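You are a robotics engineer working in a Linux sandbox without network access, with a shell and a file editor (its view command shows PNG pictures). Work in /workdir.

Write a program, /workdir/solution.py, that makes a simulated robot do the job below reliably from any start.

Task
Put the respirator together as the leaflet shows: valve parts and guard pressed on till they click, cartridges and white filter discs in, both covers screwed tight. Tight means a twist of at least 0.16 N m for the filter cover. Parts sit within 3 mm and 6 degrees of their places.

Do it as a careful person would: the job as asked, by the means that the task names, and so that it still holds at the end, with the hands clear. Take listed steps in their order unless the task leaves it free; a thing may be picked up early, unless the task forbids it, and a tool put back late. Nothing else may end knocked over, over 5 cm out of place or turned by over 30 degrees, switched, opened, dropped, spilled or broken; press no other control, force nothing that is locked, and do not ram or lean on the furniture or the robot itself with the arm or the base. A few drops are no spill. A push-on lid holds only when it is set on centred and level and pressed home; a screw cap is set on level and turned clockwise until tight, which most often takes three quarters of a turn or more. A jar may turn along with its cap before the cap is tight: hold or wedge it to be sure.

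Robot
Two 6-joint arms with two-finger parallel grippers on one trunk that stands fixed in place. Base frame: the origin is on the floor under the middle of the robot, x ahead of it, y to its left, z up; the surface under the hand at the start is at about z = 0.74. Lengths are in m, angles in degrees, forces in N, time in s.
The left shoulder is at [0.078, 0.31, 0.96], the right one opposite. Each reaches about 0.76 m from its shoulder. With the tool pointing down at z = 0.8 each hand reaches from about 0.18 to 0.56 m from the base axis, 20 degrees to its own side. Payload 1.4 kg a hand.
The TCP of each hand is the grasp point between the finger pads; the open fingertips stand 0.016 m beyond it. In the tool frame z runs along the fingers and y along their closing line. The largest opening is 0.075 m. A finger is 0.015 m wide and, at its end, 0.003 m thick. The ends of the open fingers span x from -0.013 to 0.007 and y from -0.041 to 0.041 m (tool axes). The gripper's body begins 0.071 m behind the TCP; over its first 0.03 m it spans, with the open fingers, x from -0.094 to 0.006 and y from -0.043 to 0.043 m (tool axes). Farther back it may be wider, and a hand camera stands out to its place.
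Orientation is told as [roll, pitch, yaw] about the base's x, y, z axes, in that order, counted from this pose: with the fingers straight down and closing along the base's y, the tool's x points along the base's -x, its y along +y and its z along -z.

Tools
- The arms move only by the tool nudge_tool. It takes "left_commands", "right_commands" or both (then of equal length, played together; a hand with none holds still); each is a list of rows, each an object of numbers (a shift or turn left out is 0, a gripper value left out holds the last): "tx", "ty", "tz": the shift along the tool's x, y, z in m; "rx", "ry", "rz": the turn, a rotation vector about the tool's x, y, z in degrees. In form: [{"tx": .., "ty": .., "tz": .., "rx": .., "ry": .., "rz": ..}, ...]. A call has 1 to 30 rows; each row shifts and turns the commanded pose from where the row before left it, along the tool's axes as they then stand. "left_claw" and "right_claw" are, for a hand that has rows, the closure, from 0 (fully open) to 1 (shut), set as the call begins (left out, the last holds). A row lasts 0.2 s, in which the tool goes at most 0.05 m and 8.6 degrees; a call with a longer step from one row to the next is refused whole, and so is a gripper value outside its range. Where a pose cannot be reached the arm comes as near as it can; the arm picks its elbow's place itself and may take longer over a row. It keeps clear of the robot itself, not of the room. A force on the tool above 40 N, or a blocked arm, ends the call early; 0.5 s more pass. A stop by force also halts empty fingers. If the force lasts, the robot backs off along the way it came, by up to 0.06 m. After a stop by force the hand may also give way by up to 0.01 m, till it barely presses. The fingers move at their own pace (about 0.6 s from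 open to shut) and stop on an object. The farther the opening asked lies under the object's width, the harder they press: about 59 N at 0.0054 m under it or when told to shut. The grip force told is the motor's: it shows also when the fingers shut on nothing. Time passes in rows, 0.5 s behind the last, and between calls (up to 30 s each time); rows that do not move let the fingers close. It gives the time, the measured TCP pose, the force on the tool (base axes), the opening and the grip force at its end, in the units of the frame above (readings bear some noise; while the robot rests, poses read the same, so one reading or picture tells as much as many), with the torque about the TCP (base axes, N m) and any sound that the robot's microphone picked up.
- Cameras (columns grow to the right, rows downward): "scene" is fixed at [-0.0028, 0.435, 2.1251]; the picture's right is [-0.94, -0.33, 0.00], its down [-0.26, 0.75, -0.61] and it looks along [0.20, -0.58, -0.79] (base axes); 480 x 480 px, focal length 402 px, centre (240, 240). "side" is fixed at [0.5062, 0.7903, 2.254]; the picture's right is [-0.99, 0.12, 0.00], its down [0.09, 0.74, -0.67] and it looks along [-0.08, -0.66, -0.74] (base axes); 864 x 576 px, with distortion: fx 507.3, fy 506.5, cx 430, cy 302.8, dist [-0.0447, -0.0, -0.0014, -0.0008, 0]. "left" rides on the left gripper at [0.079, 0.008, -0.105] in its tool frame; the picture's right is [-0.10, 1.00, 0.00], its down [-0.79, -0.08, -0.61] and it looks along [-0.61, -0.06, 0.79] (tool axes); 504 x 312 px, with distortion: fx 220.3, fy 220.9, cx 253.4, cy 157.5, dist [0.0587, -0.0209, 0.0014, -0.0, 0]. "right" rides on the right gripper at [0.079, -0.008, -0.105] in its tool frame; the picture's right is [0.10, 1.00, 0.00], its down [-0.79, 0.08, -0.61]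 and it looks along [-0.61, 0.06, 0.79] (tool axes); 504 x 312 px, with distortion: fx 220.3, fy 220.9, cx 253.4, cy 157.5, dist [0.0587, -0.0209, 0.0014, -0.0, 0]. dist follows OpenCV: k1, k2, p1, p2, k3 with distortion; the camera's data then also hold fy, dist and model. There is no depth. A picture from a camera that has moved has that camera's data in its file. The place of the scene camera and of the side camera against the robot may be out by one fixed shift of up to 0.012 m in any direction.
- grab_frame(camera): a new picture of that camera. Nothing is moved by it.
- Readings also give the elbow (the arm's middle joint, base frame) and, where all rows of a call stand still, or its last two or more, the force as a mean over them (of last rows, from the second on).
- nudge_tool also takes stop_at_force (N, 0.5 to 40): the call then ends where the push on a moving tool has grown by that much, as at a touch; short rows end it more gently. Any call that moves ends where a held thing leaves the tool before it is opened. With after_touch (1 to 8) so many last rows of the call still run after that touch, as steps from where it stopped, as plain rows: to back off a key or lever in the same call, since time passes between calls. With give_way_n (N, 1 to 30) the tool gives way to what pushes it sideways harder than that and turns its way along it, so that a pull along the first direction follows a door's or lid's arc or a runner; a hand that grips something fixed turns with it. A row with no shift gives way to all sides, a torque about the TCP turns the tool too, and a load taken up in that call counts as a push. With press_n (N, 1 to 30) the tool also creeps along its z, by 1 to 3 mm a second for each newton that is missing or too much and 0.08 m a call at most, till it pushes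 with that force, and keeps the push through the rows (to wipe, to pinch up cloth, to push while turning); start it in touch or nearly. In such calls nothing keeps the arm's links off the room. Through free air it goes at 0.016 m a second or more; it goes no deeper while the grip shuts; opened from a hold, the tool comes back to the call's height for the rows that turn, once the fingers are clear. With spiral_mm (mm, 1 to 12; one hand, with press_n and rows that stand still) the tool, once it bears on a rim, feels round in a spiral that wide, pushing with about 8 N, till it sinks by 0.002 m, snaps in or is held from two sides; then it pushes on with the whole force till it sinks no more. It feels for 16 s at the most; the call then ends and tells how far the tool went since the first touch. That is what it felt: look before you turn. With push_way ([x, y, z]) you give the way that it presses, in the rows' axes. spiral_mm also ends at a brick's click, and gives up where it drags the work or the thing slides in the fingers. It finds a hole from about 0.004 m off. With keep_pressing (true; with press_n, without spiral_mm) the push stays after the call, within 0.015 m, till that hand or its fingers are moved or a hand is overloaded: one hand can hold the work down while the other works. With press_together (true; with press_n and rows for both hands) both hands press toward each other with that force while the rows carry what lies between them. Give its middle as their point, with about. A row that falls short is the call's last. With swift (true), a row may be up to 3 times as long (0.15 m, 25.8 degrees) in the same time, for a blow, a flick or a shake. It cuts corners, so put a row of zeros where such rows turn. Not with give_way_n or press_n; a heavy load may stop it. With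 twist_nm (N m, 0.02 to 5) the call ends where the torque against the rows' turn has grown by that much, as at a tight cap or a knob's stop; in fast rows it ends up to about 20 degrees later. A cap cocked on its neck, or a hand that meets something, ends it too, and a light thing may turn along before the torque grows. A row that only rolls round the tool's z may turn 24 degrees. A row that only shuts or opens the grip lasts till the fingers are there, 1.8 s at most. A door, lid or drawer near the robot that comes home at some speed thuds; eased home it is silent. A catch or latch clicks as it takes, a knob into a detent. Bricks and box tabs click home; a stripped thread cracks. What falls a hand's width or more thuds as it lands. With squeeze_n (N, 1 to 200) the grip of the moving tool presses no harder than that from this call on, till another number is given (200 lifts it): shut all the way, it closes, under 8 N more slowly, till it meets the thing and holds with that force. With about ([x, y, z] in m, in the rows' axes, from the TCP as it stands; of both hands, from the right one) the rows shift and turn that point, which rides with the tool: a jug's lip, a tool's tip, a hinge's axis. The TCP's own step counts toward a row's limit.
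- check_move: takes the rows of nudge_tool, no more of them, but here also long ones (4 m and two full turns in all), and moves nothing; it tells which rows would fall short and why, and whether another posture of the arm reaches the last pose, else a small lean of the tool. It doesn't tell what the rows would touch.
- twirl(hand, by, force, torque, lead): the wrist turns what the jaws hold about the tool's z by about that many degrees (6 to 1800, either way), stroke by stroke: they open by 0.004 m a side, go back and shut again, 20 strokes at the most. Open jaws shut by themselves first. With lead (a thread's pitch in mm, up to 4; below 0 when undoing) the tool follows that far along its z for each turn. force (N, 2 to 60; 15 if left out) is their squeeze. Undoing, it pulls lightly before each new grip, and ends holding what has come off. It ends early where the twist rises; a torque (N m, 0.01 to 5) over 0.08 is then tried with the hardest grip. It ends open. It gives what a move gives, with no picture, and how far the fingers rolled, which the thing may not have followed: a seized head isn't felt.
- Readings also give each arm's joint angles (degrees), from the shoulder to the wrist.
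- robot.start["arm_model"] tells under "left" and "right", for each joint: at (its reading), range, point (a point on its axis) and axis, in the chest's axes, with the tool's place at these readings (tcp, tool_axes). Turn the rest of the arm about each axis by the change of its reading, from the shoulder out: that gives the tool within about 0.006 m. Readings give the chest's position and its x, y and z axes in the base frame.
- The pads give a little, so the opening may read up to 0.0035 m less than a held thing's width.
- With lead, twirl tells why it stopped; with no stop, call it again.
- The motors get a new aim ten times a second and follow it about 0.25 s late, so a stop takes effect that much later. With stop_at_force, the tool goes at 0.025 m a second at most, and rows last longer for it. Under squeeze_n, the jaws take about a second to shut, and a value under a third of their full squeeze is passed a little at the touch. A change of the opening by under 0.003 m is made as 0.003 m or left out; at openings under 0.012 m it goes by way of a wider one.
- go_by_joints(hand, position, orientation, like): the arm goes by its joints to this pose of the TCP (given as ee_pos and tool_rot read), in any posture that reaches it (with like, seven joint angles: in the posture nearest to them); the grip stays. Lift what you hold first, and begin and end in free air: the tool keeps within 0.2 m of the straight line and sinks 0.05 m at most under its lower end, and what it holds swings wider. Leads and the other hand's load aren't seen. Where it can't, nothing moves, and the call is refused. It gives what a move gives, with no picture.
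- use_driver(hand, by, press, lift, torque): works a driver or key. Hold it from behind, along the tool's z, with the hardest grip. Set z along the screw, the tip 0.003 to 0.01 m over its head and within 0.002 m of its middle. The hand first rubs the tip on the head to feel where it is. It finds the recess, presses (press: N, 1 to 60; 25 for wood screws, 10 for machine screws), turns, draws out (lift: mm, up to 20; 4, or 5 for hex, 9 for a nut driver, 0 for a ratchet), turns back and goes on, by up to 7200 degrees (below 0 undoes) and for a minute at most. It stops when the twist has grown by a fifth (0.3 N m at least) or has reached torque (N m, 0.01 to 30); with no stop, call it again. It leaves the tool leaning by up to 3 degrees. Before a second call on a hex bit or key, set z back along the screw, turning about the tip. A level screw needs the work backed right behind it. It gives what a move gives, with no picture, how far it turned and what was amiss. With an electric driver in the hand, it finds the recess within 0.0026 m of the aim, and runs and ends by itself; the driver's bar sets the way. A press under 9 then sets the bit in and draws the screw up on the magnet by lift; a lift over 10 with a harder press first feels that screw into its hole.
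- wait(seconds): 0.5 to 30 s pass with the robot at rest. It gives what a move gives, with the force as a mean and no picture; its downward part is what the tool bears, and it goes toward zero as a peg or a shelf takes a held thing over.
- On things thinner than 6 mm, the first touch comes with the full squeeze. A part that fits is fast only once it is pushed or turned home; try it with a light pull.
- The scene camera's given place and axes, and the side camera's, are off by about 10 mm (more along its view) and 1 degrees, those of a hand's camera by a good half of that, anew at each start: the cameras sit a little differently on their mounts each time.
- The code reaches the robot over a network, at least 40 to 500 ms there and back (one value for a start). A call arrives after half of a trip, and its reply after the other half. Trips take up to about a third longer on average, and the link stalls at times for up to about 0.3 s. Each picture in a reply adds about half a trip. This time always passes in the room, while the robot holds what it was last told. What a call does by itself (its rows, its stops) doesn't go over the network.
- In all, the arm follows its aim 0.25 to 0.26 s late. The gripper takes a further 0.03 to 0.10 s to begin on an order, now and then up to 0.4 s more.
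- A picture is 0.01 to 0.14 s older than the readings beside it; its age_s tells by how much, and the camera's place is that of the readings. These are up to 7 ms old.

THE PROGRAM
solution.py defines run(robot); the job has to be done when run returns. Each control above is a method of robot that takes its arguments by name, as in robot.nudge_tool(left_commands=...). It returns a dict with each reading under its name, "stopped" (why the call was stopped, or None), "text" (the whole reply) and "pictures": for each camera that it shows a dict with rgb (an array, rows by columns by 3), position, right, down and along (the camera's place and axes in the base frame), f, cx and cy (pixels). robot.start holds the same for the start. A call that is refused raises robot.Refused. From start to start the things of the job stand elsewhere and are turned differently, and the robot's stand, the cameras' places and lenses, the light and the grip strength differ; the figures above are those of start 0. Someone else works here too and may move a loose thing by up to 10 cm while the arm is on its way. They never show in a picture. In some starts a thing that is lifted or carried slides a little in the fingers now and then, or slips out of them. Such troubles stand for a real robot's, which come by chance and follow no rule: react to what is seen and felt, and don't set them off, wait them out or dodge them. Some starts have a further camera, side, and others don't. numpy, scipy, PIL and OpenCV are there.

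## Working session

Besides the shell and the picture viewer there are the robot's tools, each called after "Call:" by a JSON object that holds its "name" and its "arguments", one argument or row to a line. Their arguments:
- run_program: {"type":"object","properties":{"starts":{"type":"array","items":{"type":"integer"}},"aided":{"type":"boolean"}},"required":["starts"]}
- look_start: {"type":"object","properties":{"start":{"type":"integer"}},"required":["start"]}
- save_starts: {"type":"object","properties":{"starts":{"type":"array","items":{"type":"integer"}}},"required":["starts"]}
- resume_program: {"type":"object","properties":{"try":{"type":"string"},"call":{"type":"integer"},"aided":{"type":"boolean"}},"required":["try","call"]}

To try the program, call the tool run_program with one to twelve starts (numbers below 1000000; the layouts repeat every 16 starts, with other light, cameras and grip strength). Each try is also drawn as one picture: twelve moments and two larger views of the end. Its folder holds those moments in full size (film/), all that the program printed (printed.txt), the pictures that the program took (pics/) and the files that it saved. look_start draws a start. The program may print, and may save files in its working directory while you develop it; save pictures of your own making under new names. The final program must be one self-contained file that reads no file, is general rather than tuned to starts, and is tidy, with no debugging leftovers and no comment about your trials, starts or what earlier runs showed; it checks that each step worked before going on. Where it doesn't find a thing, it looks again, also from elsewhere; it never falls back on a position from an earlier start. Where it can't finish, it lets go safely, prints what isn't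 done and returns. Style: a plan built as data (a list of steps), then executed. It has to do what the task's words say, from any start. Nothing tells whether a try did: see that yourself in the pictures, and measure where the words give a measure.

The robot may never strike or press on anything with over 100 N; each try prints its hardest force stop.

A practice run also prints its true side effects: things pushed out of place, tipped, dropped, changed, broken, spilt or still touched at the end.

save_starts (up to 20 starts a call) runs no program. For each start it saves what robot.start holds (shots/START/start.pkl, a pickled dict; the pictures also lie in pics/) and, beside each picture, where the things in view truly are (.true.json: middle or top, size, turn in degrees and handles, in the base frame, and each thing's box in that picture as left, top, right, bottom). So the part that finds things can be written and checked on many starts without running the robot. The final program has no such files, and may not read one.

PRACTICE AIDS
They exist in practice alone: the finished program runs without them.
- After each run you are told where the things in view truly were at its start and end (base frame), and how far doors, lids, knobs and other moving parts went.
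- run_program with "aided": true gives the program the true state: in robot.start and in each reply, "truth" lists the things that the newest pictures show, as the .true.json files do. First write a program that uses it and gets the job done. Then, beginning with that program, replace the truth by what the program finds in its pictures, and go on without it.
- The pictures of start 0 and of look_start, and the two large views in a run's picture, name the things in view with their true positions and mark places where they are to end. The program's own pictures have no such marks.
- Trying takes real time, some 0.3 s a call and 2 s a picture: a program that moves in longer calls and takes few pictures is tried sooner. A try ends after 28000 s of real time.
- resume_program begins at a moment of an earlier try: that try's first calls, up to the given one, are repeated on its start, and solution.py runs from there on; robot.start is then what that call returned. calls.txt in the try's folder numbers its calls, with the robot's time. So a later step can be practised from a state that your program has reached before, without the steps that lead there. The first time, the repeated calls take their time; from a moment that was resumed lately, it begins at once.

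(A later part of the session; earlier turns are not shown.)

```bash
cd /workdir && cat src/a_geom.py src/c_filter.py
```

```text
"""Puts the respirator together as its leaflet shows.

The hand cameras find the parts by colour and pattern and measure them by fitting
their outlines. One Kalman filter holds the parts' poses together with the errors of
the arms and cameras, so each picture also tells where the fingers truly are.
The job is the list PLAN at the end of this file; run() works through it.
"""
from collections import namedtuple
from itertools import product

import cv2
import numpy as np
from scipy.ndimage import gaussian_filter1d
from scipy.spatial import cKDTree
from scipy.spatial.transform import Rotation

MM = 0.001
DEG = np.pi / 180
UP = np.array([0.0, 0.0, 1.0])
HANDS = ("left", "right")
SIDE = {"left": 1, "right": -1}
OTHER = {"left": "right", "right": "left"}


# ---------------------------------------------------------------- poses

def norm(v):
    return float(np.linalg.norm(v))


def skew(v):
    return np.array([[0, -v[2], v[1]], [v[2], 0, -v[0]], [-v[1], v[0], 0]])


def rot(v):
    """The rotation matrix of a rotation vector."""
    angle = norm(v)
    if angle < 1e-12:
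        return np.eye(3)
    k = skew(np.asarray(v) / angle)
    return np.eye(3) + np.sin(angle) * k + (1 - np.cos(angle)) * k @ k


def rotvec(matrix):
    return Rotation.from_matrix(matrix).as_rotvec()


def turn_onto(a, b):
    """The least rotation that takes the unit vector a to the unit vector b."""
    axis = np.cross(a, b)
    return rot(axis / max(norm(axis), 1e-12) * np.arctan2(norm(axis), a @ b))


class Pose:
    """A rigid motion: a rotation R, then a shift t."""

    def __init__(self, t=(0, 0, 0), R=None):
        self.t = np.array(t, float)
        self.R = np.eye(3) if R is None else R

    def __matmul__(self, other):
        return Pose(self.t + self.R @ other.t, self.R @ other.R)

    def __call__(self, points):
        return np.asarray(points) @ self.R.T + self.t

    def inv(self):
        return Pose(-self.R.T @ self.t, self.R.T)

    def shifted(self, shift):
        return Pose(self.t + shift, self.R)

    def nudged(self, step):
        """Shifted by step[:3] and turned about its own origin by step[3:]."""
        return Pose(self.t + step[:3], rot(step[3:]) @ self.R)

    def step_to(self, other):
        return np.r_[other.t - self.t, rotvec(other.R @ self.R.T)]


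POINTING_DOWN = np.diag([-1.0, 1.0, -1.0])


def tool_axes(heading, lean):
    """Fingers down, leaning by 'lean' toward the compass direction 'heading'."""
    return rot(UP * heading) @ rot([0, -lean, 0]) @ POINTING_DOWN


# ---------------------------------------------------------------- the arms' geometry

JOINT_ZERO = np.array([0, 0, 90, 0, 90, 0]) * DEG
JOINT_LOW = np.array([-148, -88, 2, -88, 2, -118]) * DEG
JOINT_HIGH = np.array([173, 118, 175, 88, 178, 118]) * DEG
JOINT_POINTS = np.array([[0.06, 0, 0], [0.08, 0, 0], [0.08, 0, 0.264],
                         [0.325, 0, 0.324], [0.399, 0, 0.324], [0.4343, 0, 0.324]])
TCP_AT_ZERO = Pose([0.5653, 0, 0.28], np.array([[0.0, 0, 1], [0, 1, 0], [-1, 0, 0]]))
UPPER_ARM = 0.264
FOREARM = np.hypot(0.245, 0.06)
FOREARM_SLANT = np.arctan2(0.06, 0.245)


def arm_base(hand):
    return np.array([0, 0.3 * SIDE[hand], 0.96])


def forward(hand, q):
    """The tool's pose, its Jacobian and the joints' places at the joint angles q."""
    s = SIDE[hand]
    axes = np.array([[0, 0, -s], [0, 1, 0], [0, 1, 0], [0, 1, 0], [0, 0, s], [-s, 0, 0]], float)
    link = Pose(arm_base(hand))
    points, ways = [], []
    for point, axis, angle in zip(JOINT_POINTS, axes, q - JOINT_ZERO):
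        points.append(link(point))
        ways.append(link.R @ axis)
        turn = rot(axis * angle)
        link = link @ Pose(point - turn @ point, turn)
    tool = link @ TCP_AT_ZERO
    points, ways = np.array(points), np.array(ways)
    return tool, np.vstack([np.cross(ways, tool.t - points).T, ways.T]), points


def inverse(hand, tool):
    """The joint angles (elbow up) for a tool pose, and how much stretch the arm has left."""
    s = SIDE[hand]
    flange = tool @ TCP_AT_ZERO.inv()
    wrist = flange(JOINT_POINTS[4]) - arm_base(hand) - JOINT_POINTS[0]
    azimuth = np.arctan2(wrist[1], wrist[0])
    axes = rot(-UP * azimuth) @ flange.R
    pitch = np.arctan2(-axes[2, 0], axes[0, 0])
    swing = np.arcsin(np.clip(axes[1, 0], -1, 1))
    roll = np.arctan2(-axes[1, 2], axes[1, 1])
    out = np.hypot(wrist[0], wrist[1]) - 0.02 - 0.074 * np.cos(pitch)
    up = wrist[2] + 0.074 * np.sin(pitch)
    span = np.hypot(out, up)
    bend = np.arccos(np.clip((span ** 2 - UPPER_ARM ** 2 - FOREARM ** 2) / (2 * UPPER_ARM * FOREARM), -1, 1))
    shoulder = np.arctan2(out, up) - np.arctan2(FOREARM * np.sin(bend), UPPER_ARM + FOREARM * np.cos(bend))
    elbow = bend - np.pi / 2 + FOREARM_SLANT
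    q = np.array([-s * azimuth, shoulder, elbow, pitch - shoulder - elbow, s * swing, -s * roll])
    return q + JOINT_ZERO, UPPER_ARM + FOREARM - span


def read_pose(reply, hand):
    turn = Rotation.from_euler("xyz", reply[hand + "_tool_rot"], degrees=True).as_matrix()
    return Pose(reply[hand + "_ee_pos"], turn @ POINTING_DOWN)



# ---------------------------------------------------------------- what is known, and how well

JOINT_PLAY = np.array([0.15, 0, 0, 0, 0.08, 0.06]) * DEG
JOINT_DOUBT = np.array([1.5, 3, 3, 3, 1.5, 4]) * DEG


def doubt(shift_mm, turn_deg):
    """Six standard deviations; each argument is one number or three."""
    return np.r_[np.ones(3) * shift_mm * MM, np.ones(3) * turn_deg * DEG]


DRIFT = doubt(1.2, 0.2)


def camera_mount(hand):
    s = -SIDE[hand]
    axes = np.array([[0.098 * s, 0.995, 0], [-0.787, 0.077 * s, -0.612], [-0.609, 0.060 * s, 0.791]])
    return Pose([0.079, -0.008 * s, -0.105], Rotation.from_matrix(axes.T).as_matrix())


def carried(jacobian, offset):
    """The Jacobian of a frame that rides at this offset on another."""
    return np.vstack([jacobian[:3] - skew(offset) @ jacobian[3:], jacobian[3:]])


def turned(R, jacobian):
    return np.vstack([R @ jacobian[:3], R @ jacobian[3:]])


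class Frame:
    """Something whose pose against its parent (None: the base) is estimated."""

    def __init__(self, belief, pose, sigmas, parent=None):
        self.belief, self.local, self.parent = belief, pose, parent
        self.slot = belief.enrol(self, sigmas)

    def correct(self, step):
        self.local = self.local.nudged(step)

    @property
    def pose(self):
        return self.parent.pose @ self.local if self.parent else self.local

    def locate(self):
        """Its pose in the base frame, and how that changes with the filter's state."""
        base, jacobian = self.parent.locate() if self.parent else (Pose(), self.belief.blank())
        pose = base @ self.local
        jacobian = carried(jacobian, pose.t - base.t)
        jacobian[:, self.slot] += turned(base.R, np.eye(6))
        return pose, jacobian

    def against(self, frame):
        """The same in another frame's axes."""
        pose, jacobian = self.locate()
        if frame is None:
            return pose, jacobian
        base, other = frame.locate()
        return base.inv() @ pose, turned(base.R.T, jacobian - carried(other, pose.t - base.t))

    def spread(self, frame=None):
        jacobian = self.against(frame)[1]
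        return jacobian @ self.belief.cov @ jacobian.T

    def hand_to(self, parent):
        """From now on it rides on another parent."""
        self.local, jacobian = self.against(parent)
        self.parent = parent
        change = np.eye(len(self.belief.cov))
        change[self.slot] = jacobian
        self.belief.cov = change @ self.belief.cov @ change.T

    def loosen(self, sigmas):
        """It may have moved by about this much along its parent's axes."""
        self.belief.cov[self.slot, self.slot] += np.diag(sigmas ** 2)

    def restart(self, pose, sigmas, parent=None):
        self.local, self.parent = pose, parent
        self.belief.cov[self.slot, :] = self.belief.cov[:, self.slot] = 0
        self.loosen(sigmas)


class Tool(Frame):
    """Where a hand truly is: its joints' readings, their offsets, their play and a slow drift."""

    def __init__(self, belief, hand, q):
        self.belief, self.hand, self.parent = belief, hand, None
        self.slot = belief.enrol(self, np.r_[JOINT_DOUBT, DRIFT])
        self.q, self.play, self.error = q, np.zeros(6), np.zeros(12)
        self.opening = 0.075
        self.camera = Frame(belief, camera_mount(hand), doubt(5, 0.6), self)

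    def correct(self, step):
        self.error = self.error + step

    @property
    def pose(self):
        return forward(self.hand, self.q + self.error[:6] - self.play)[0].nudged(self.error[6:])

    def locate(self):
        pose, by_joint, _ = forward(self.hand, self.q + self.error[:6] - self.play)
        jacobian = self.belief.blank()
        jacobian[:, self.slot] = np.hstack([by_joint, np.eye(6)])
        return pose.nudged(self.error[6:]), jacobian

    def loosen(self, sigmas):
        self.belief.cov[self.slot, self.slot] += np.diag(np.r_[np.zeros(6), sigmas ** 2])

    def moved_to(self, q):
        kept = np.exp(-norm(q - self.q) / 0.8)
        self.play = np.clip(self.play + q - self.q, -JOINT_PLAY, JOINT_PLAY)
        self.q = q
        drift = slice(self.slot.start + 6, self.slot.stop)
        self.error[6:] *= kept
        self.belief.cov[drift, :] *= kept
        self.belief.cov[:, drift] *= kept
        self.loosen(DRIFT * np.sqrt(1 - kept ** 2))

    def joints_for(self, pose):
        """What the joints read when the hand is truly at this pose, and the stretch left."""
        q, stretch = inverse(self.hand, pose.nudged(-self.error[6:]))
        return q - self.error[:6] + self.play, stretch


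class Part(Frame):
    """A part of the respirator; its frame lies in the middle of its foot."""

    def __init__(self, belief, kind):
        super().__init__(belief, Pose(), np.zeros(6))
        self.kind = kind
        self.seen = 0       # in how many pictures since it was found; 0 while its place is unknown
        self.missed = 0     # in how many pictures in a row it should have shown, and did not
        self.site = None    # where on the facepiece it has been fitted
        self.firm = False   # whether it is done with, and counts as a piece of the facepiece
        self.turned = 0.0   # how far it has been screwed on
        self.tight = False

    @property
    def middle(self):
        return self.pose(UP * HEIGHT[self.kind] / 2)

    @property
    def squash(self):
        """The matrix by which the fingers flatten it."""
        if self.kind not in RUBBER or not isinstance(self.parent, Tool):
            return np.eye(3)
        closing = self.local.R[1]
        return np.eye(3) - np.clip(1 - self.parent.opening / KNOB, 0, 0.8) * np.outer(closing, closing)


class Belief:
    """An extended Kalman filter over all frames."""

    def __init__(self):
        self.cov = np.zeros((0, 0))
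        self.frames = []

    @property
    def parts(self):
        """The parts whose places are known."""
        return [frame for frame in self.frames if isinstance(frame, Part) and frame.seen]

    def snapshot(self):
        return self.cov.copy(), [dict(vars(frame)) for frame in self.frames]

    def restore(self, snapshot):
        self.cov = snapshot[0]
        for frame, state in zip(self.frames, snapshot[1]):
            vars(frame).update(state)

    def blank(self):
        return np.zeros((6, len(self.cov)))

    def enrol(self, frame, sigmas):
        slot = slice(len(self.cov), len(self.cov) + len(sigmas))
        self.cov = np.pad(self.cov, (0, len(sigmas)))
        self.cov[slot, slot] = np.diag(sigmas ** 2)
        self.frames.append(frame)
        return slot

    def observe(self, thing, frame, pose, rows, values=0.0):
        """Takes in that rows @ (the step from 'pose' to the thing's pose in the frame) = values, give or take 1."""
        total = np.zeros(len(self.cov))
        for _ in range(2):
            now, jacobian = thing.against(frame)
            H = rows @ jacobian
            gain = np.linalg.solve(H @ self.cov @ H.T + np.eye(len(H)), H @ self.cov).T
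            step = gain @ (values - rows @ pose.step_to(now) + H @ total) - total
            for each in self.frames:
                each.correct(step[each.slot])
            total += step
        rest = np.eye(len(self.cov)) - gain @ H
        self.cov = rest @ self.cov @ rest.T + gain @ gain.T
```

```bash
cd /workdir && cat src/g_scene.py src/h_plan.py
```

```text
# ---------------------------------------------------------------- keeping track of the scene

INVENTORY = ("facepiece", "cover", "cover", "cartridge", "cartridge", "white", "white",
             "blue", "blue", "orange", "guard", "seat")
# Places to look from: x, y toward the hand's own side, z, heading toward that side and lean in degrees.
LOOKOUTS = ((0.24, 0.30, 0.94, 0, 0), (0.24, 0.10, 0.95, 0, 0), (0.36, 0.05, 0.95, -15, 6),
            (0.46, 0.10, 0.94, -10, 20), (0.50, 0.32, 0.93, 0, 20), (0.37, 0.31, 0.94, 12, 8))
PARK = (0.24, 0.42, 0.98, 0, 0)


def lookout(hand, x, y, z, heading, lean):
    return Pose([x, y * SIDE[hand], z], tool_axes(heading * DEG * SIDE[hand], lean * DEG))


def cells(points):
    """The map cells under these points."""
    i, j = np.rint((points[..., :2] - GRID[0, 0]) / CELL).astype(int).T
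    return np.clip(i, 0, len(GRID_X) - 1), np.clip(j, 0, len(GRID_Y) - 1)


class Scene:
    """The robot with its two arms, and what it knows of the things before it."""

    def __init__(self, robot):
        self.robot, self.reply = robot, robot.start
        self.clicks = self.pops = 0     # how often a push fit was heard to go home, and to come undone
        self.belief = Belief()
        self.arms = {hand: Arm(self, hand) for hand in HANDS}
        self.parts = [Part(self.belief, kind) for kind in INVENTORY]
        self.face = self.parts[0]
        self.board = self.ground = self.view = self.face_stood = None

    def call(self, name, **arguments):
        self.reply = getattr(self.robot, name)(**arguments)
        heard = str(self.reply.get("heard"))
        self.clicks, self.pops = self.clicks + ("snap" in heard or "click" in heard), self.pops + ("pop" in heard)
        for hand, arm in self.arms.items():
            arm.tool.moved_to(inverse(hand, read_pose(self.reply, hand))[0])
            arm.tool.opening = arm.reading("gripper_width")
        return self.reply

    @property
    def covers(self):
        """The covers that are on the facepiece."""
        return [part for part in self.parts if part.kind == "cover" and part.site]

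    def fitted(self, site):
        """The parts at a site, from the lowest up."""
        return sorted((part for part in self.parts if part.site == site), key=lambda part: part.middle[2])

    def look(self, arm, search=False):
        """Takes a picture and measures the parts in it; with search, it also seeks those that are missing.
        Tells for each part whether it showed, or None if it was out of sight."""
        picture = self.robot.grab_frame(camera=arm.hand)["pictures"][arm.hand]
        view = self.view = View(arm.tool, picture, [each.tool for each in self.arms.values()])
        view.mask_hands()
        if search and not arm.held and arm.tool.opening > 0.025:
            view.measure_fingers()
        shown = dict.fromkeys(self.parts)
        for _ in range(2):
            for part in sorted(self.belief.parts, key=lambda part: part.site is None):
                if not part.firm and not shown[part]:
                    shown[part] = view.measure(part)
        if [shown[cover] for cover in self.covers] == [True, True]:
            shown[self.face] = True
        for part in self.belief.parts:
            if shown[part]:
                part.seen, part.missed = part.seen + 1, 0
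            elif shown[part] is False:
                part.missed += 1
        if search:
            self.search(view, shown)
        return shown

    def search(self, view, shown):
        overhead = Overhead(view)
        for kind in dict.fromkeys(INVENTORY):
            wanted = [part for part in self.parts if part.kind == kind and part.parent is None
                      and not shown[part] and (part.missed or part.seen < 2)]
            if not wanted:
                continue
            places = overhead.facepiece_places(self.tops()) if kind == "facepiece" else overhead.places(kind)
            for pose in places:
                part = min(wanted, key=lambda part: norm(part.pose.t - pose.t) if part.seen else 0.15, default=None)
                if part and self.try_at(view, part, pose, shown):
                    shown[part] = True
                    wanted.remove(part)
            for part in wanted:
                if part.missed > min(part.seen, 2):
                    part.seen = 0

    def tops(self):
        """What shows at each site of the facepiece, and at what height."""
        tops = {"port": ("port", PORT_AT[2] * MM)} | dict.fromkeys(CUPS, ("cup", CUP_AT[0][2] * MM))
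        for site in SITES:
            for part in self.fitted(site):
                if part.kind != "blue":
                    tops[site] = (part.kind, part.local.t[2])
        return tops

    def crowded(self, part, shown):
        """Whether another part stands where this one is thought to be."""
        for other in self.belief.parts:
            if other is not part and other.parent is None and not other.missed:
                room = 0.75 * (RADIUS[part.kind] + RADIUS[other.kind])
                if other.kind == part.kind and not shown[other]:
                    room += 0.04
                if norm((other.pose.t - part.pose.t)[:2]) < room:
                    return True
        return False

    def try_at(self, view, part, pose, shown):
        """Takes it that the part stands about at this pose if the picture bears that out."""
        before = self.belief.snapshot()
        part.seen, part.missed = 1, 0
        if part is self.face:
            part.restart(pose, doubt((40, 40, 0.4), (0.3, 0.3, 15)))
            found = (all(view.measure(cover, doubt(4, 2), 0.7) for cover in self.covers)
                     and view.measure(part, doubt(4, (2, 2, 4)), 0.55 if self.covers else 0.7))
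        else:
            top, found = Pose(UP * HEIGHT[part.kind]), False
            view.found.pop(part, None)
            for tilt in [(0, 0), *(10 * DEG * COMPASS[::2])]:
                part.restart(pose @ top @ Pose(R=rot([*tilt, 0])) @ top.inv(), doubt((40, 40, 5), (9, 9, 20)))
                found = (not self.crowded(part, shown) and view.measure(part, doubt(4, (8, 8, 20)), 0.84)
                         and not self.crowded(part, shown))
                if found or not any(tilt) and not 0.4 < np.mean(view.found.get(part, 0)) < 0.84:
                    break
        if not found:
            self.belief.restore(before)
        return found

    def level(self, part, z, surely=True):
        """Takes in that a part stands upright at this height; unless surely, only if the pictures agree."""
        upright = Pose([*part.pose.t[:2], z], turn_onto(part.pose.R[:, 2], UP) @ part.pose.R)
        rows = np.diag(1 / doubt(0.6, 0.4))[2:5]
        miss, spread = rows @ upright.step_to(part.pose), rows @ part.spread() @ rows.T
        if surely or (np.trace(spread) > 3 and miss @ np.linalg.solve(spread + 25 * np.eye(3), miss) < 12):
            self.belief.observe(part, None, upright, rows)

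    def settle(self):
        """Parts that lie wholly on the board or the table are level with it."""
        for part in self.belief.parts:
            under = self.ground[np.linalg.norm(GRID - part.pose.t[:2], axis=2) < RADIUS[part.kind] + 0.006]
            if part.parent is None and len(under) and np.ptp(under) < MM:
                self.level(part, under[0], surely=False)

    def park(self, arm):
        arm.travel(lookout(arm.hand, *PARK))

    def survey(self, parts, least=0):
        """Looks from one place after another, at least so many times, until these parts are well known."""
        views = []
        for x_off, y_off, z_off in ((0, 0, 0), (0.03, 0.07, -0.02), (-0.02, -0.05, -0.02)):
            spots = [(arm, lookout(hand, *spot).shifted([x_off, y_off * SIDE[hand], z_off]))
                     for hand, arm in self.arms.items() for spot in LOOKOUTS]
            if self.board:
                spots.sort(key=lambda spot: min(norm(spot[1].t + [0.08, 0, 0] - part.pose.t) for part in parts))
            for arm, pose in spots:
                if len(views) >= least and all(part.seen > 1 and not part.missed for part in parts):
                    return views
                self.park(self.arms[OTHER[arm.hand]])
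                arm.travel(pose, opening=None if arm.held else FULL_OPENING * (pose.t[0] < 0.3))
                self.look(arm, search=True)
                views.append(self.view)
        lost = [NAMES[part.kind] for part in parts if not part.seen]
        if lost:
            raise Trouble("cannot find the " + " or the ".join(lost))
        return views

    def terrain(self, without=()):
        """A height map of all that lies about."""
        heights = self.ground.copy()
        for part in self.belief.parts:
            if part not in without and part.parent not in without:
                near = np.linalg.norm(GRID - part.middle[:2], axis=2) < RADIUS[part.kind] + 0.01
                eye = part.pose.t + 20 * UP
                rays = np.insert(GRID[near] - eye[:2], 2, -20, axis=1)
                for lathe in SHAPES[part.kind]:
                    far = lathe.hit(part.pose.inv()(eye), rays @ part.pose.R)[0]
                    heights[near] = np.maximum(heights[near], eye[2] - 20 * far)
        for rim in self.face.pose(np.array(CUP_AT) * MM) if self.face not in without else ():
            cup = np.linalg.norm(GRID - rim[:2], axis=2) < 31.5 * MM
            heights[cup] = np.maximum(heights[cup], rim[2])
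        return heights

# ---------------------------------------------------------------- choosing grips and places

TIP = np.array([-1, 0, 10]) * MM    # the point between the pads that takes hold
FINGERTIPS = np.array([[5, 0, 15], [-7.5, 0, 14]]) * MM
# In mm: the width gripped, the gap beside each open finger, the heights of the fingertips and of the
# top over the foot. In degrees: the hand's lean, best and steepest for fitting. The squeeze in N.
# In mm over the board: the height of the foot clear of its site, where it enters the fit and where it sits;
# and how much higher it may seem to rest.
Handling = namedtuple("Handling", "width gap low top lean steepest squeeze above entry seated leeway", defaults=(0,) * 4)
HANDLING = {"facepiece": Handling(62, 6.5, 59, 97, 10, 45, 60),
            "seat": Handling(30, 8, 7, 22, 12, 22, 45, 61, 56.6, 52, 4),
            "orange": Handling(13, 7, 3, 12, 12, 25, 4, 78, 74, 67, 3),
            "guard": Handling(39, 8, 18, 33, 12, 22, 45, 75, 57, 50, 4),
            "blue": Handling(13, 7, 3, 12, 18, 28, 4, 70, 64, 54, 3.5),
            "cartridge": Handling(57, 7, 17, 26, 8, 20, 30, 83, 78, 66, 3),
            "white": Handling(56, 7, -1.5, 3, 10, 20, 6, 98, 93.5, 93.5, 2),
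            "cover": Handling(69, 3, 12, 33, 8, 20, 30, 102, 78.5, 76, 1.7)}
TURNING = Handling(69, 3, 15, 33, 0, 10, 7)     # a cover that is being screwed on
Grip = namedtuple("Grip", "cost arm part site how heading lean")
Strokes = namedtuple("Strokes", "score arm lean first last holder fork")
TURNING_Z, FORK_Z = 92 * MM, 91 * MM    # heights of the TIP over the board
STROKE_STEP, STROKE_STEPS = 6 * DEG, 27


def hand_cloud(hand, opening):
    """Points all over a hand, with some air round its body."""
    lumps = hand_hulls(hand, opening)
    padded = [lump + 6 * MM * np.sign(lump - lump.mean(0)) for lump in lumps[4:]]
    return np.vstack([filled(lump, 4) for lump in lumps[:4] + padded])


class Room:
    """Tells how near a hand comes to what lies about."""

    def __init__(self, heights):
        self.layers = np.array([cv2.dilate(heights, cv2.getStructuringElement(cv2.MORPH_ELLIPSE, (size, size)))
                                for size in (3, 5, 7, 11)])

    def cost(self, points):
        i, j = cells(points)
        return (np.inf, 4, 1.5, 0.5, 0)[(self.layers[:, i, j] < points[:, 2]).all(1).sum()]


def grip_pose(grip, up=0.0):
    """The hand's pose for a grip, or so many mm short of it."""
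    axes, pose = tool_axes(grip.heading, grip.lean * DEG), grip.part.pose
    dip = -((FINGERTIPS - TIP) @ axes.T)[:, 2].min()
    foot = Pose(pose(SITES.get(grip.site, 0 * UP)), turn_onto(UP, pose.R[:, 2]))
    along = min(up, grip.how.top - grip.how.low + 6)
    return (foot @ Pose(UP * ((grip.how.low + along) * MM + dip) - axes @ TIP, axes)).shifted(UP * (up - along) * MM)


def holding(arm, in_hand, point, turn=0.0, tilt=0.0):
    """The hand's pose that has a held part upright with its foot at a point; the hand heads straight out
    from its arm but for 'turn'. With tilt, hand and part lean so much less."""
    axis = in_hand.R[:, 2]
    axes = tool_axes(arm.bearing(point) + turn, np.arctan2(-axis[0], -axis[2]))
    axes = turn_onto(axes @ axis, UP) @ axes
    axes = rot(axes[:, 1] * tilt) @ axes
    return Pose(point - axes @ in_hand.t, axes)


def grips(scene, part, site=None, how=None):
    """All ways to take a part, or the facepiece by one of its sites. Squeezed along its length or width,
    the facepiece would give and spring the valve parts, so it is only gripped across a diagonal."""
    how = how or HANDLING[part.kind]
    room = Room(scene.terrain(without=() if site else (part,)))
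    found = []
    for arm in scene.arms.values():
        cloud = hand_cloud(arm.hand, (how.width + 2 * how.gap) * MM)
        centre = part.pose(SITES.get(site, 0 * UP))
        turns = np.arange(-100, 101, 10)
        if site:
            diagonals = (np.arctan2(*part.pose.R[1::-1, 0]) - arm.bearing(centre)) / DEG % 90 + np.arange(-225, 136, 90)
            turns = [turn + aside for turn, aside in product(diagonals, (-9, 0, 9)) if abs(turn + aside) < 110]
        for turn, more in product(turns, range(-30, 51, 4)) if arm.distance(centre) < 0.72 else ():
            grip = Grip(0, arm, part, site, how, arm.bearing(centre) + turn * DEG, how.lean + more + 2)
            if not -18 < grip.lean < 62:
                continue
            poses = grip_pose(grip), grip_pose(grip, how.top - how.low + 6)
            slack = min(map(arm.slack, poses))
            if slack > 2:
                near = max(room.cost(pose(cloud) + UP * max(1.5 - how.low, 0) * MM) for pose in poses)
                cost = abs(grip.lean - how.lean) / 8 + abs(turn) / 60 + near + max(5 - slack, 0) / 3
                found += [grip._replace(cost=cost)] * bool(np.isfinite(near))
    return sorted(found, key=lambda grip: grip.cost)


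def first_clear(options, what):
    """The first of these (grip, ...) that the robot's own body is not in the way of."""
    for option in options[:40]:
        if option[0].arm.clears_body(grip_pose(option[0])):
            return option
    raise Trouble("no way to take the " + what)


def serves(scene, arm, in_hand, how, site):
    """By how many degrees an arm reaches a site with a part held so."""
    return min(arm.slack(holding(arm, in_hand, scene.face.pose(SITES[site] + UP * z * MM)))
               for z in (how.seated, how.above + 8))


def choose_grip(scene, parts, sites):
    """The best grip on one of these parts and the site for it; no site if it has to be taken anew on the way."""
    options = []
    for part in parts:
        slacks = {}
        for grip in grips(scene, part):
            options.append((grip._replace(cost=grip.cost + 20), None))
            for site in sites if 0 <= grip.lean <= grip.how.steepest else ():
                key = grip.arm, grip.lean, site
                if key not in slacks:
                    slacks[key] = serves(scene, grip.arm, grip_pose(grip).inv() @ part.pose, grip.how, site)
                if slacks[key] > 2:
                    stretch = grip.arm.distance(scene.face.pose(SITES[site]))
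                    options.append((grip._replace(cost=grip.cost + 15 * stretch + max(5 - slacks[key], 0) / 2), site))
    return first_clear(sorted(options, key=lambda option: option[0].cost), NAMES[parts[0].kind])


def distance_map(blocked):
    return cv2.distanceTransform(np.uint8(~blocked), cv2.DIST_L2, 5) * CELL


def choose_rest(scene, arm, taker):
    """Where on the board a hand can put its part down for 'taker' to have it within easy reach: the arguments
    of holding()."""
    part, heights = arm.held, scene.terrain(without=(arm.held,))
    places = GRID[::5, ::5].reshape(-1, 2)
    flat = distance_map(np.abs(scene.ground - BOARD_Z) > MM)[cells(places)] - RADIUS[part.kind]
    free = distance_map(heights > STAND_Z + MM)[cells(places)] - RADIUS[part.kind]
    costs = (np.abs(taker.distance(places) - 0.36) + 0.1 * np.linalg.norm(places - part.pose.t[:2], axis=1)
             + 2 * np.maximum(0.05 - free, 0) + np.maximum(0.33 - places[:, 0], 0))
    good = (flat > 0.008) & (free > 0.015)
    room, cloud = Room(heights), hand_cloud(arm.hand, arm.release)
    for tilt in np.array([0, 10, 20, 30]) * DEG:
        for place, turn in product(places[good][np.argsort(costs[good])[:150]], np.array([0, 35, -35]) * DEG):
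            point = np.r_[place, BOARD_Z + RADIUS[part.kind] * np.sin(tilt)]
            pose = holding(arm, part.local, point, turn, tilt)
            if arm.slack(pose) > 3 and room.cost(pose(cloud) + 4 * MM * UP) == 0 and arm.clears_body(pose):
                return point, turn, tilt
    raise Trouble("no place to put the " + NAMES[part.kind])


def strain(scene, places, turn, sites):
    """How far the arms have to stretch for these sites with the facepiece at each of these places."""
    left, right = ([arm.distance(places + (turn @ SITES[site])[:2]) for site in sites] for arm in scene.arms.values())
    if sites == PORT:
        return np.minimum(left[0], right[0]) - 0.035
    askew = (turn @ rot(-6 * DEG * UP))[0, 0] ** 2      # the cups should stand side by side, one for each hand
    return np.minimum(np.maximum(left[0], right[1]), np.maximum(left[1], right[0])) + 0.14 * askew


def choose_shift(scene, sites, limit):
    """A grip on the facepiece and a better pose for it, unless the strain for these sites is under the limit."""
    face = scene.face
    now = strain(scene, face.pose.t[:2], face.pose.R, sites)
    if now < limit:
        return None
    heights = scene.terrain(without=(face,))
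    places = GRID[::3, ::3][scene.ground[::3, ::3] == np.float32(BOARD_Z)]
    edge = distance_map(scene.ground < BOARD_Z - MM)
    fixed, loose = distance_map(scene.ground > BOARD_Z + MM), distance_map(heights > scene.ground + MM)
    goals = []
    for angle in np.arange(-170, 181, 10) * DEG:
        turn, free = turn_onto(face.pose.R[:, 2], UP) @ face.pose.R @ rot(UP * angle), np.inf
        for centre, radius, foot in FOOTPRINT:
            under = cells(places + (turn @ centre)[:2] * MM)
            free = np.minimum(free, loose[under] - radius * MM - 0.018)
            if foot:
                free = np.minimum(free, np.minimum(fixed[under] - 0.008, edge[under] + 0.004) - radius * MM)
        stretch = strain(scene, places, turn, sites)
        costs = (np.maximum(stretch, 0.435) + 0.5 * np.maximum(0.015 - free, 0) + 0.008 * abs(angle)
                 + 0.02 * np.linalg.norm(places - face.pose.t[:2], axis=1) + np.maximum(0.37 - places[:, 0], 0))
        costs[(free < 0) | (stretch > now - 0.012)] = np.inf
        goals += [(costs[i], Pose([*places[i], BOARD_Z], turn)) for i in np.argsort(costs)[:1] if np.isfinite(costs[i])]
    covered = [cover.site for cover in scene.covers]
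    how = HANDLING["facepiece"]._replace(width=69, gap=3, low=85, top=108) if len(covered) == 2 else HANDLING["facepiece"]
    ways = [grip for site in CUPS if goals and (len(covered) == 2 or site not in covered)
            for grip in grips(scene, face, site, how)]
    room, options = Room(heights), []
    for (cost, goal), grip in product(sorted(goals, key=lambda goal: goal[0])[:14], sorted(ways, key=lambda way: way.cost)[:150]):
        pose = goal @ face.pose.inv() @ grip_pose(grip)
        if grip.arm.slack(pose) > 4 and room.cost(pose(hand_cloud(grip.arm.hand, FULL_OPENING))) == 0:
            options.append((grip._replace(cost=cost + 0.002 * grip.cost), goal, pose))
    for grip, goal, pose in sorted(options, key=lambda option: option[0].cost)[:40]:
        if grip.arm.clears_body(grip_pose(grip)) and grip.arm.clears_body(pose):
            return grip, goal
    return None


def at_site(scene, site, z, heading, lean):
    """The hand's pose with its TIP on the axis of a site."""
    axes = tool_axes(heading, lean * DEG)
    return Pose(scene.face.pose(SITES[site] + UP * z) - axes @ TIP, axes)


def fork_pose(scene, site, heading, lean, back=0.0):
    """The pose of a hand whose open fingers fork round the cover at a site, or so many mm short of it."""
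    way = rot(UP * heading) @ [-1, 0, 0.3]
    return at_site(scene, site, FORK_Z, heading, lean).shifted(way * (8 + back) * MM)


def choose_strokes(scene, site):
    """How one hand turns the cover at a site while the other's open fingers fork round the other cover."""
    far = CUPS[1 - CUPS.index(site)]
    centre = scene.face.pose(SITES[site])
    along = centre - scene.face.pose(SITES[far])
    hand = "left" if along[1] > 0 else "right"
    arm, holder = scene.arms[hand], scene.arms[OTHER[hand]]
    cloud, fork_cloud = (hand_cloud(each.hand, FULL_OPENING) for each in (arm, holder))
    room, options = Room(scene.terrain(without=(scene.face,))), []
    headings = arm.bearing(centre) + np.arange(17, -18, -1) * STROKE_STEP
    turning = {lean: [[at_site(scene, site, TURNING_Z + up * MM, heading, lean) for up in (0, 28)] for heading in headings]
               for lean in (0, 4, 8, 12)}
    reached = {lean: [min(map(arm.slack, poses)) > 2 and room.cost(poses[0](cloud)) == 0 for poses in turning[lean]]
               for lean in turning}
    for fork_lean, aside in product((76, 70, 64, 58), (0, 15, -15, 30, -30, 45, -45)):
        fork_heading = np.arctan2(along[1], along[0]) + aside * DEG
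        path = [fork_pose(scene, far, fork_heading, fork_lean, back) for back in (0, 30, 60)]
        if min(map(holder.slack, path)) < 3 or max(room.cost(pose(fork_cloud)) for pose in path) > 0:
            continue
        tree = cKDTree(path[0](fork_cloud))
        for lean in turning:
            free = [ok and tree.query(np.vstack([pose(cloud) for pose in poses]), distance_upper_bound=0.014)[0].min() > 0.014
                    for ok, poses in zip(reached[lean], turning[lean])]
            for first, count in product(range(len(free)), range(5, STROKE_STEPS + 1)):
                if sum(free[first:first + count + 1]) > count:
                    ends = headings[first], headings[first + count]
                    score = 6 * count - 2 * lean - 0.7 * abs(aside) - 0.1 * abs(np.mean(ends) - headings.mean()) / DEG
                    options.append(Strokes(score, arm, lean, *ends, holder, (far, fork_heading, fork_lean)))
    return max(options, key=lambda strokes: strokes.score, default=None)
```

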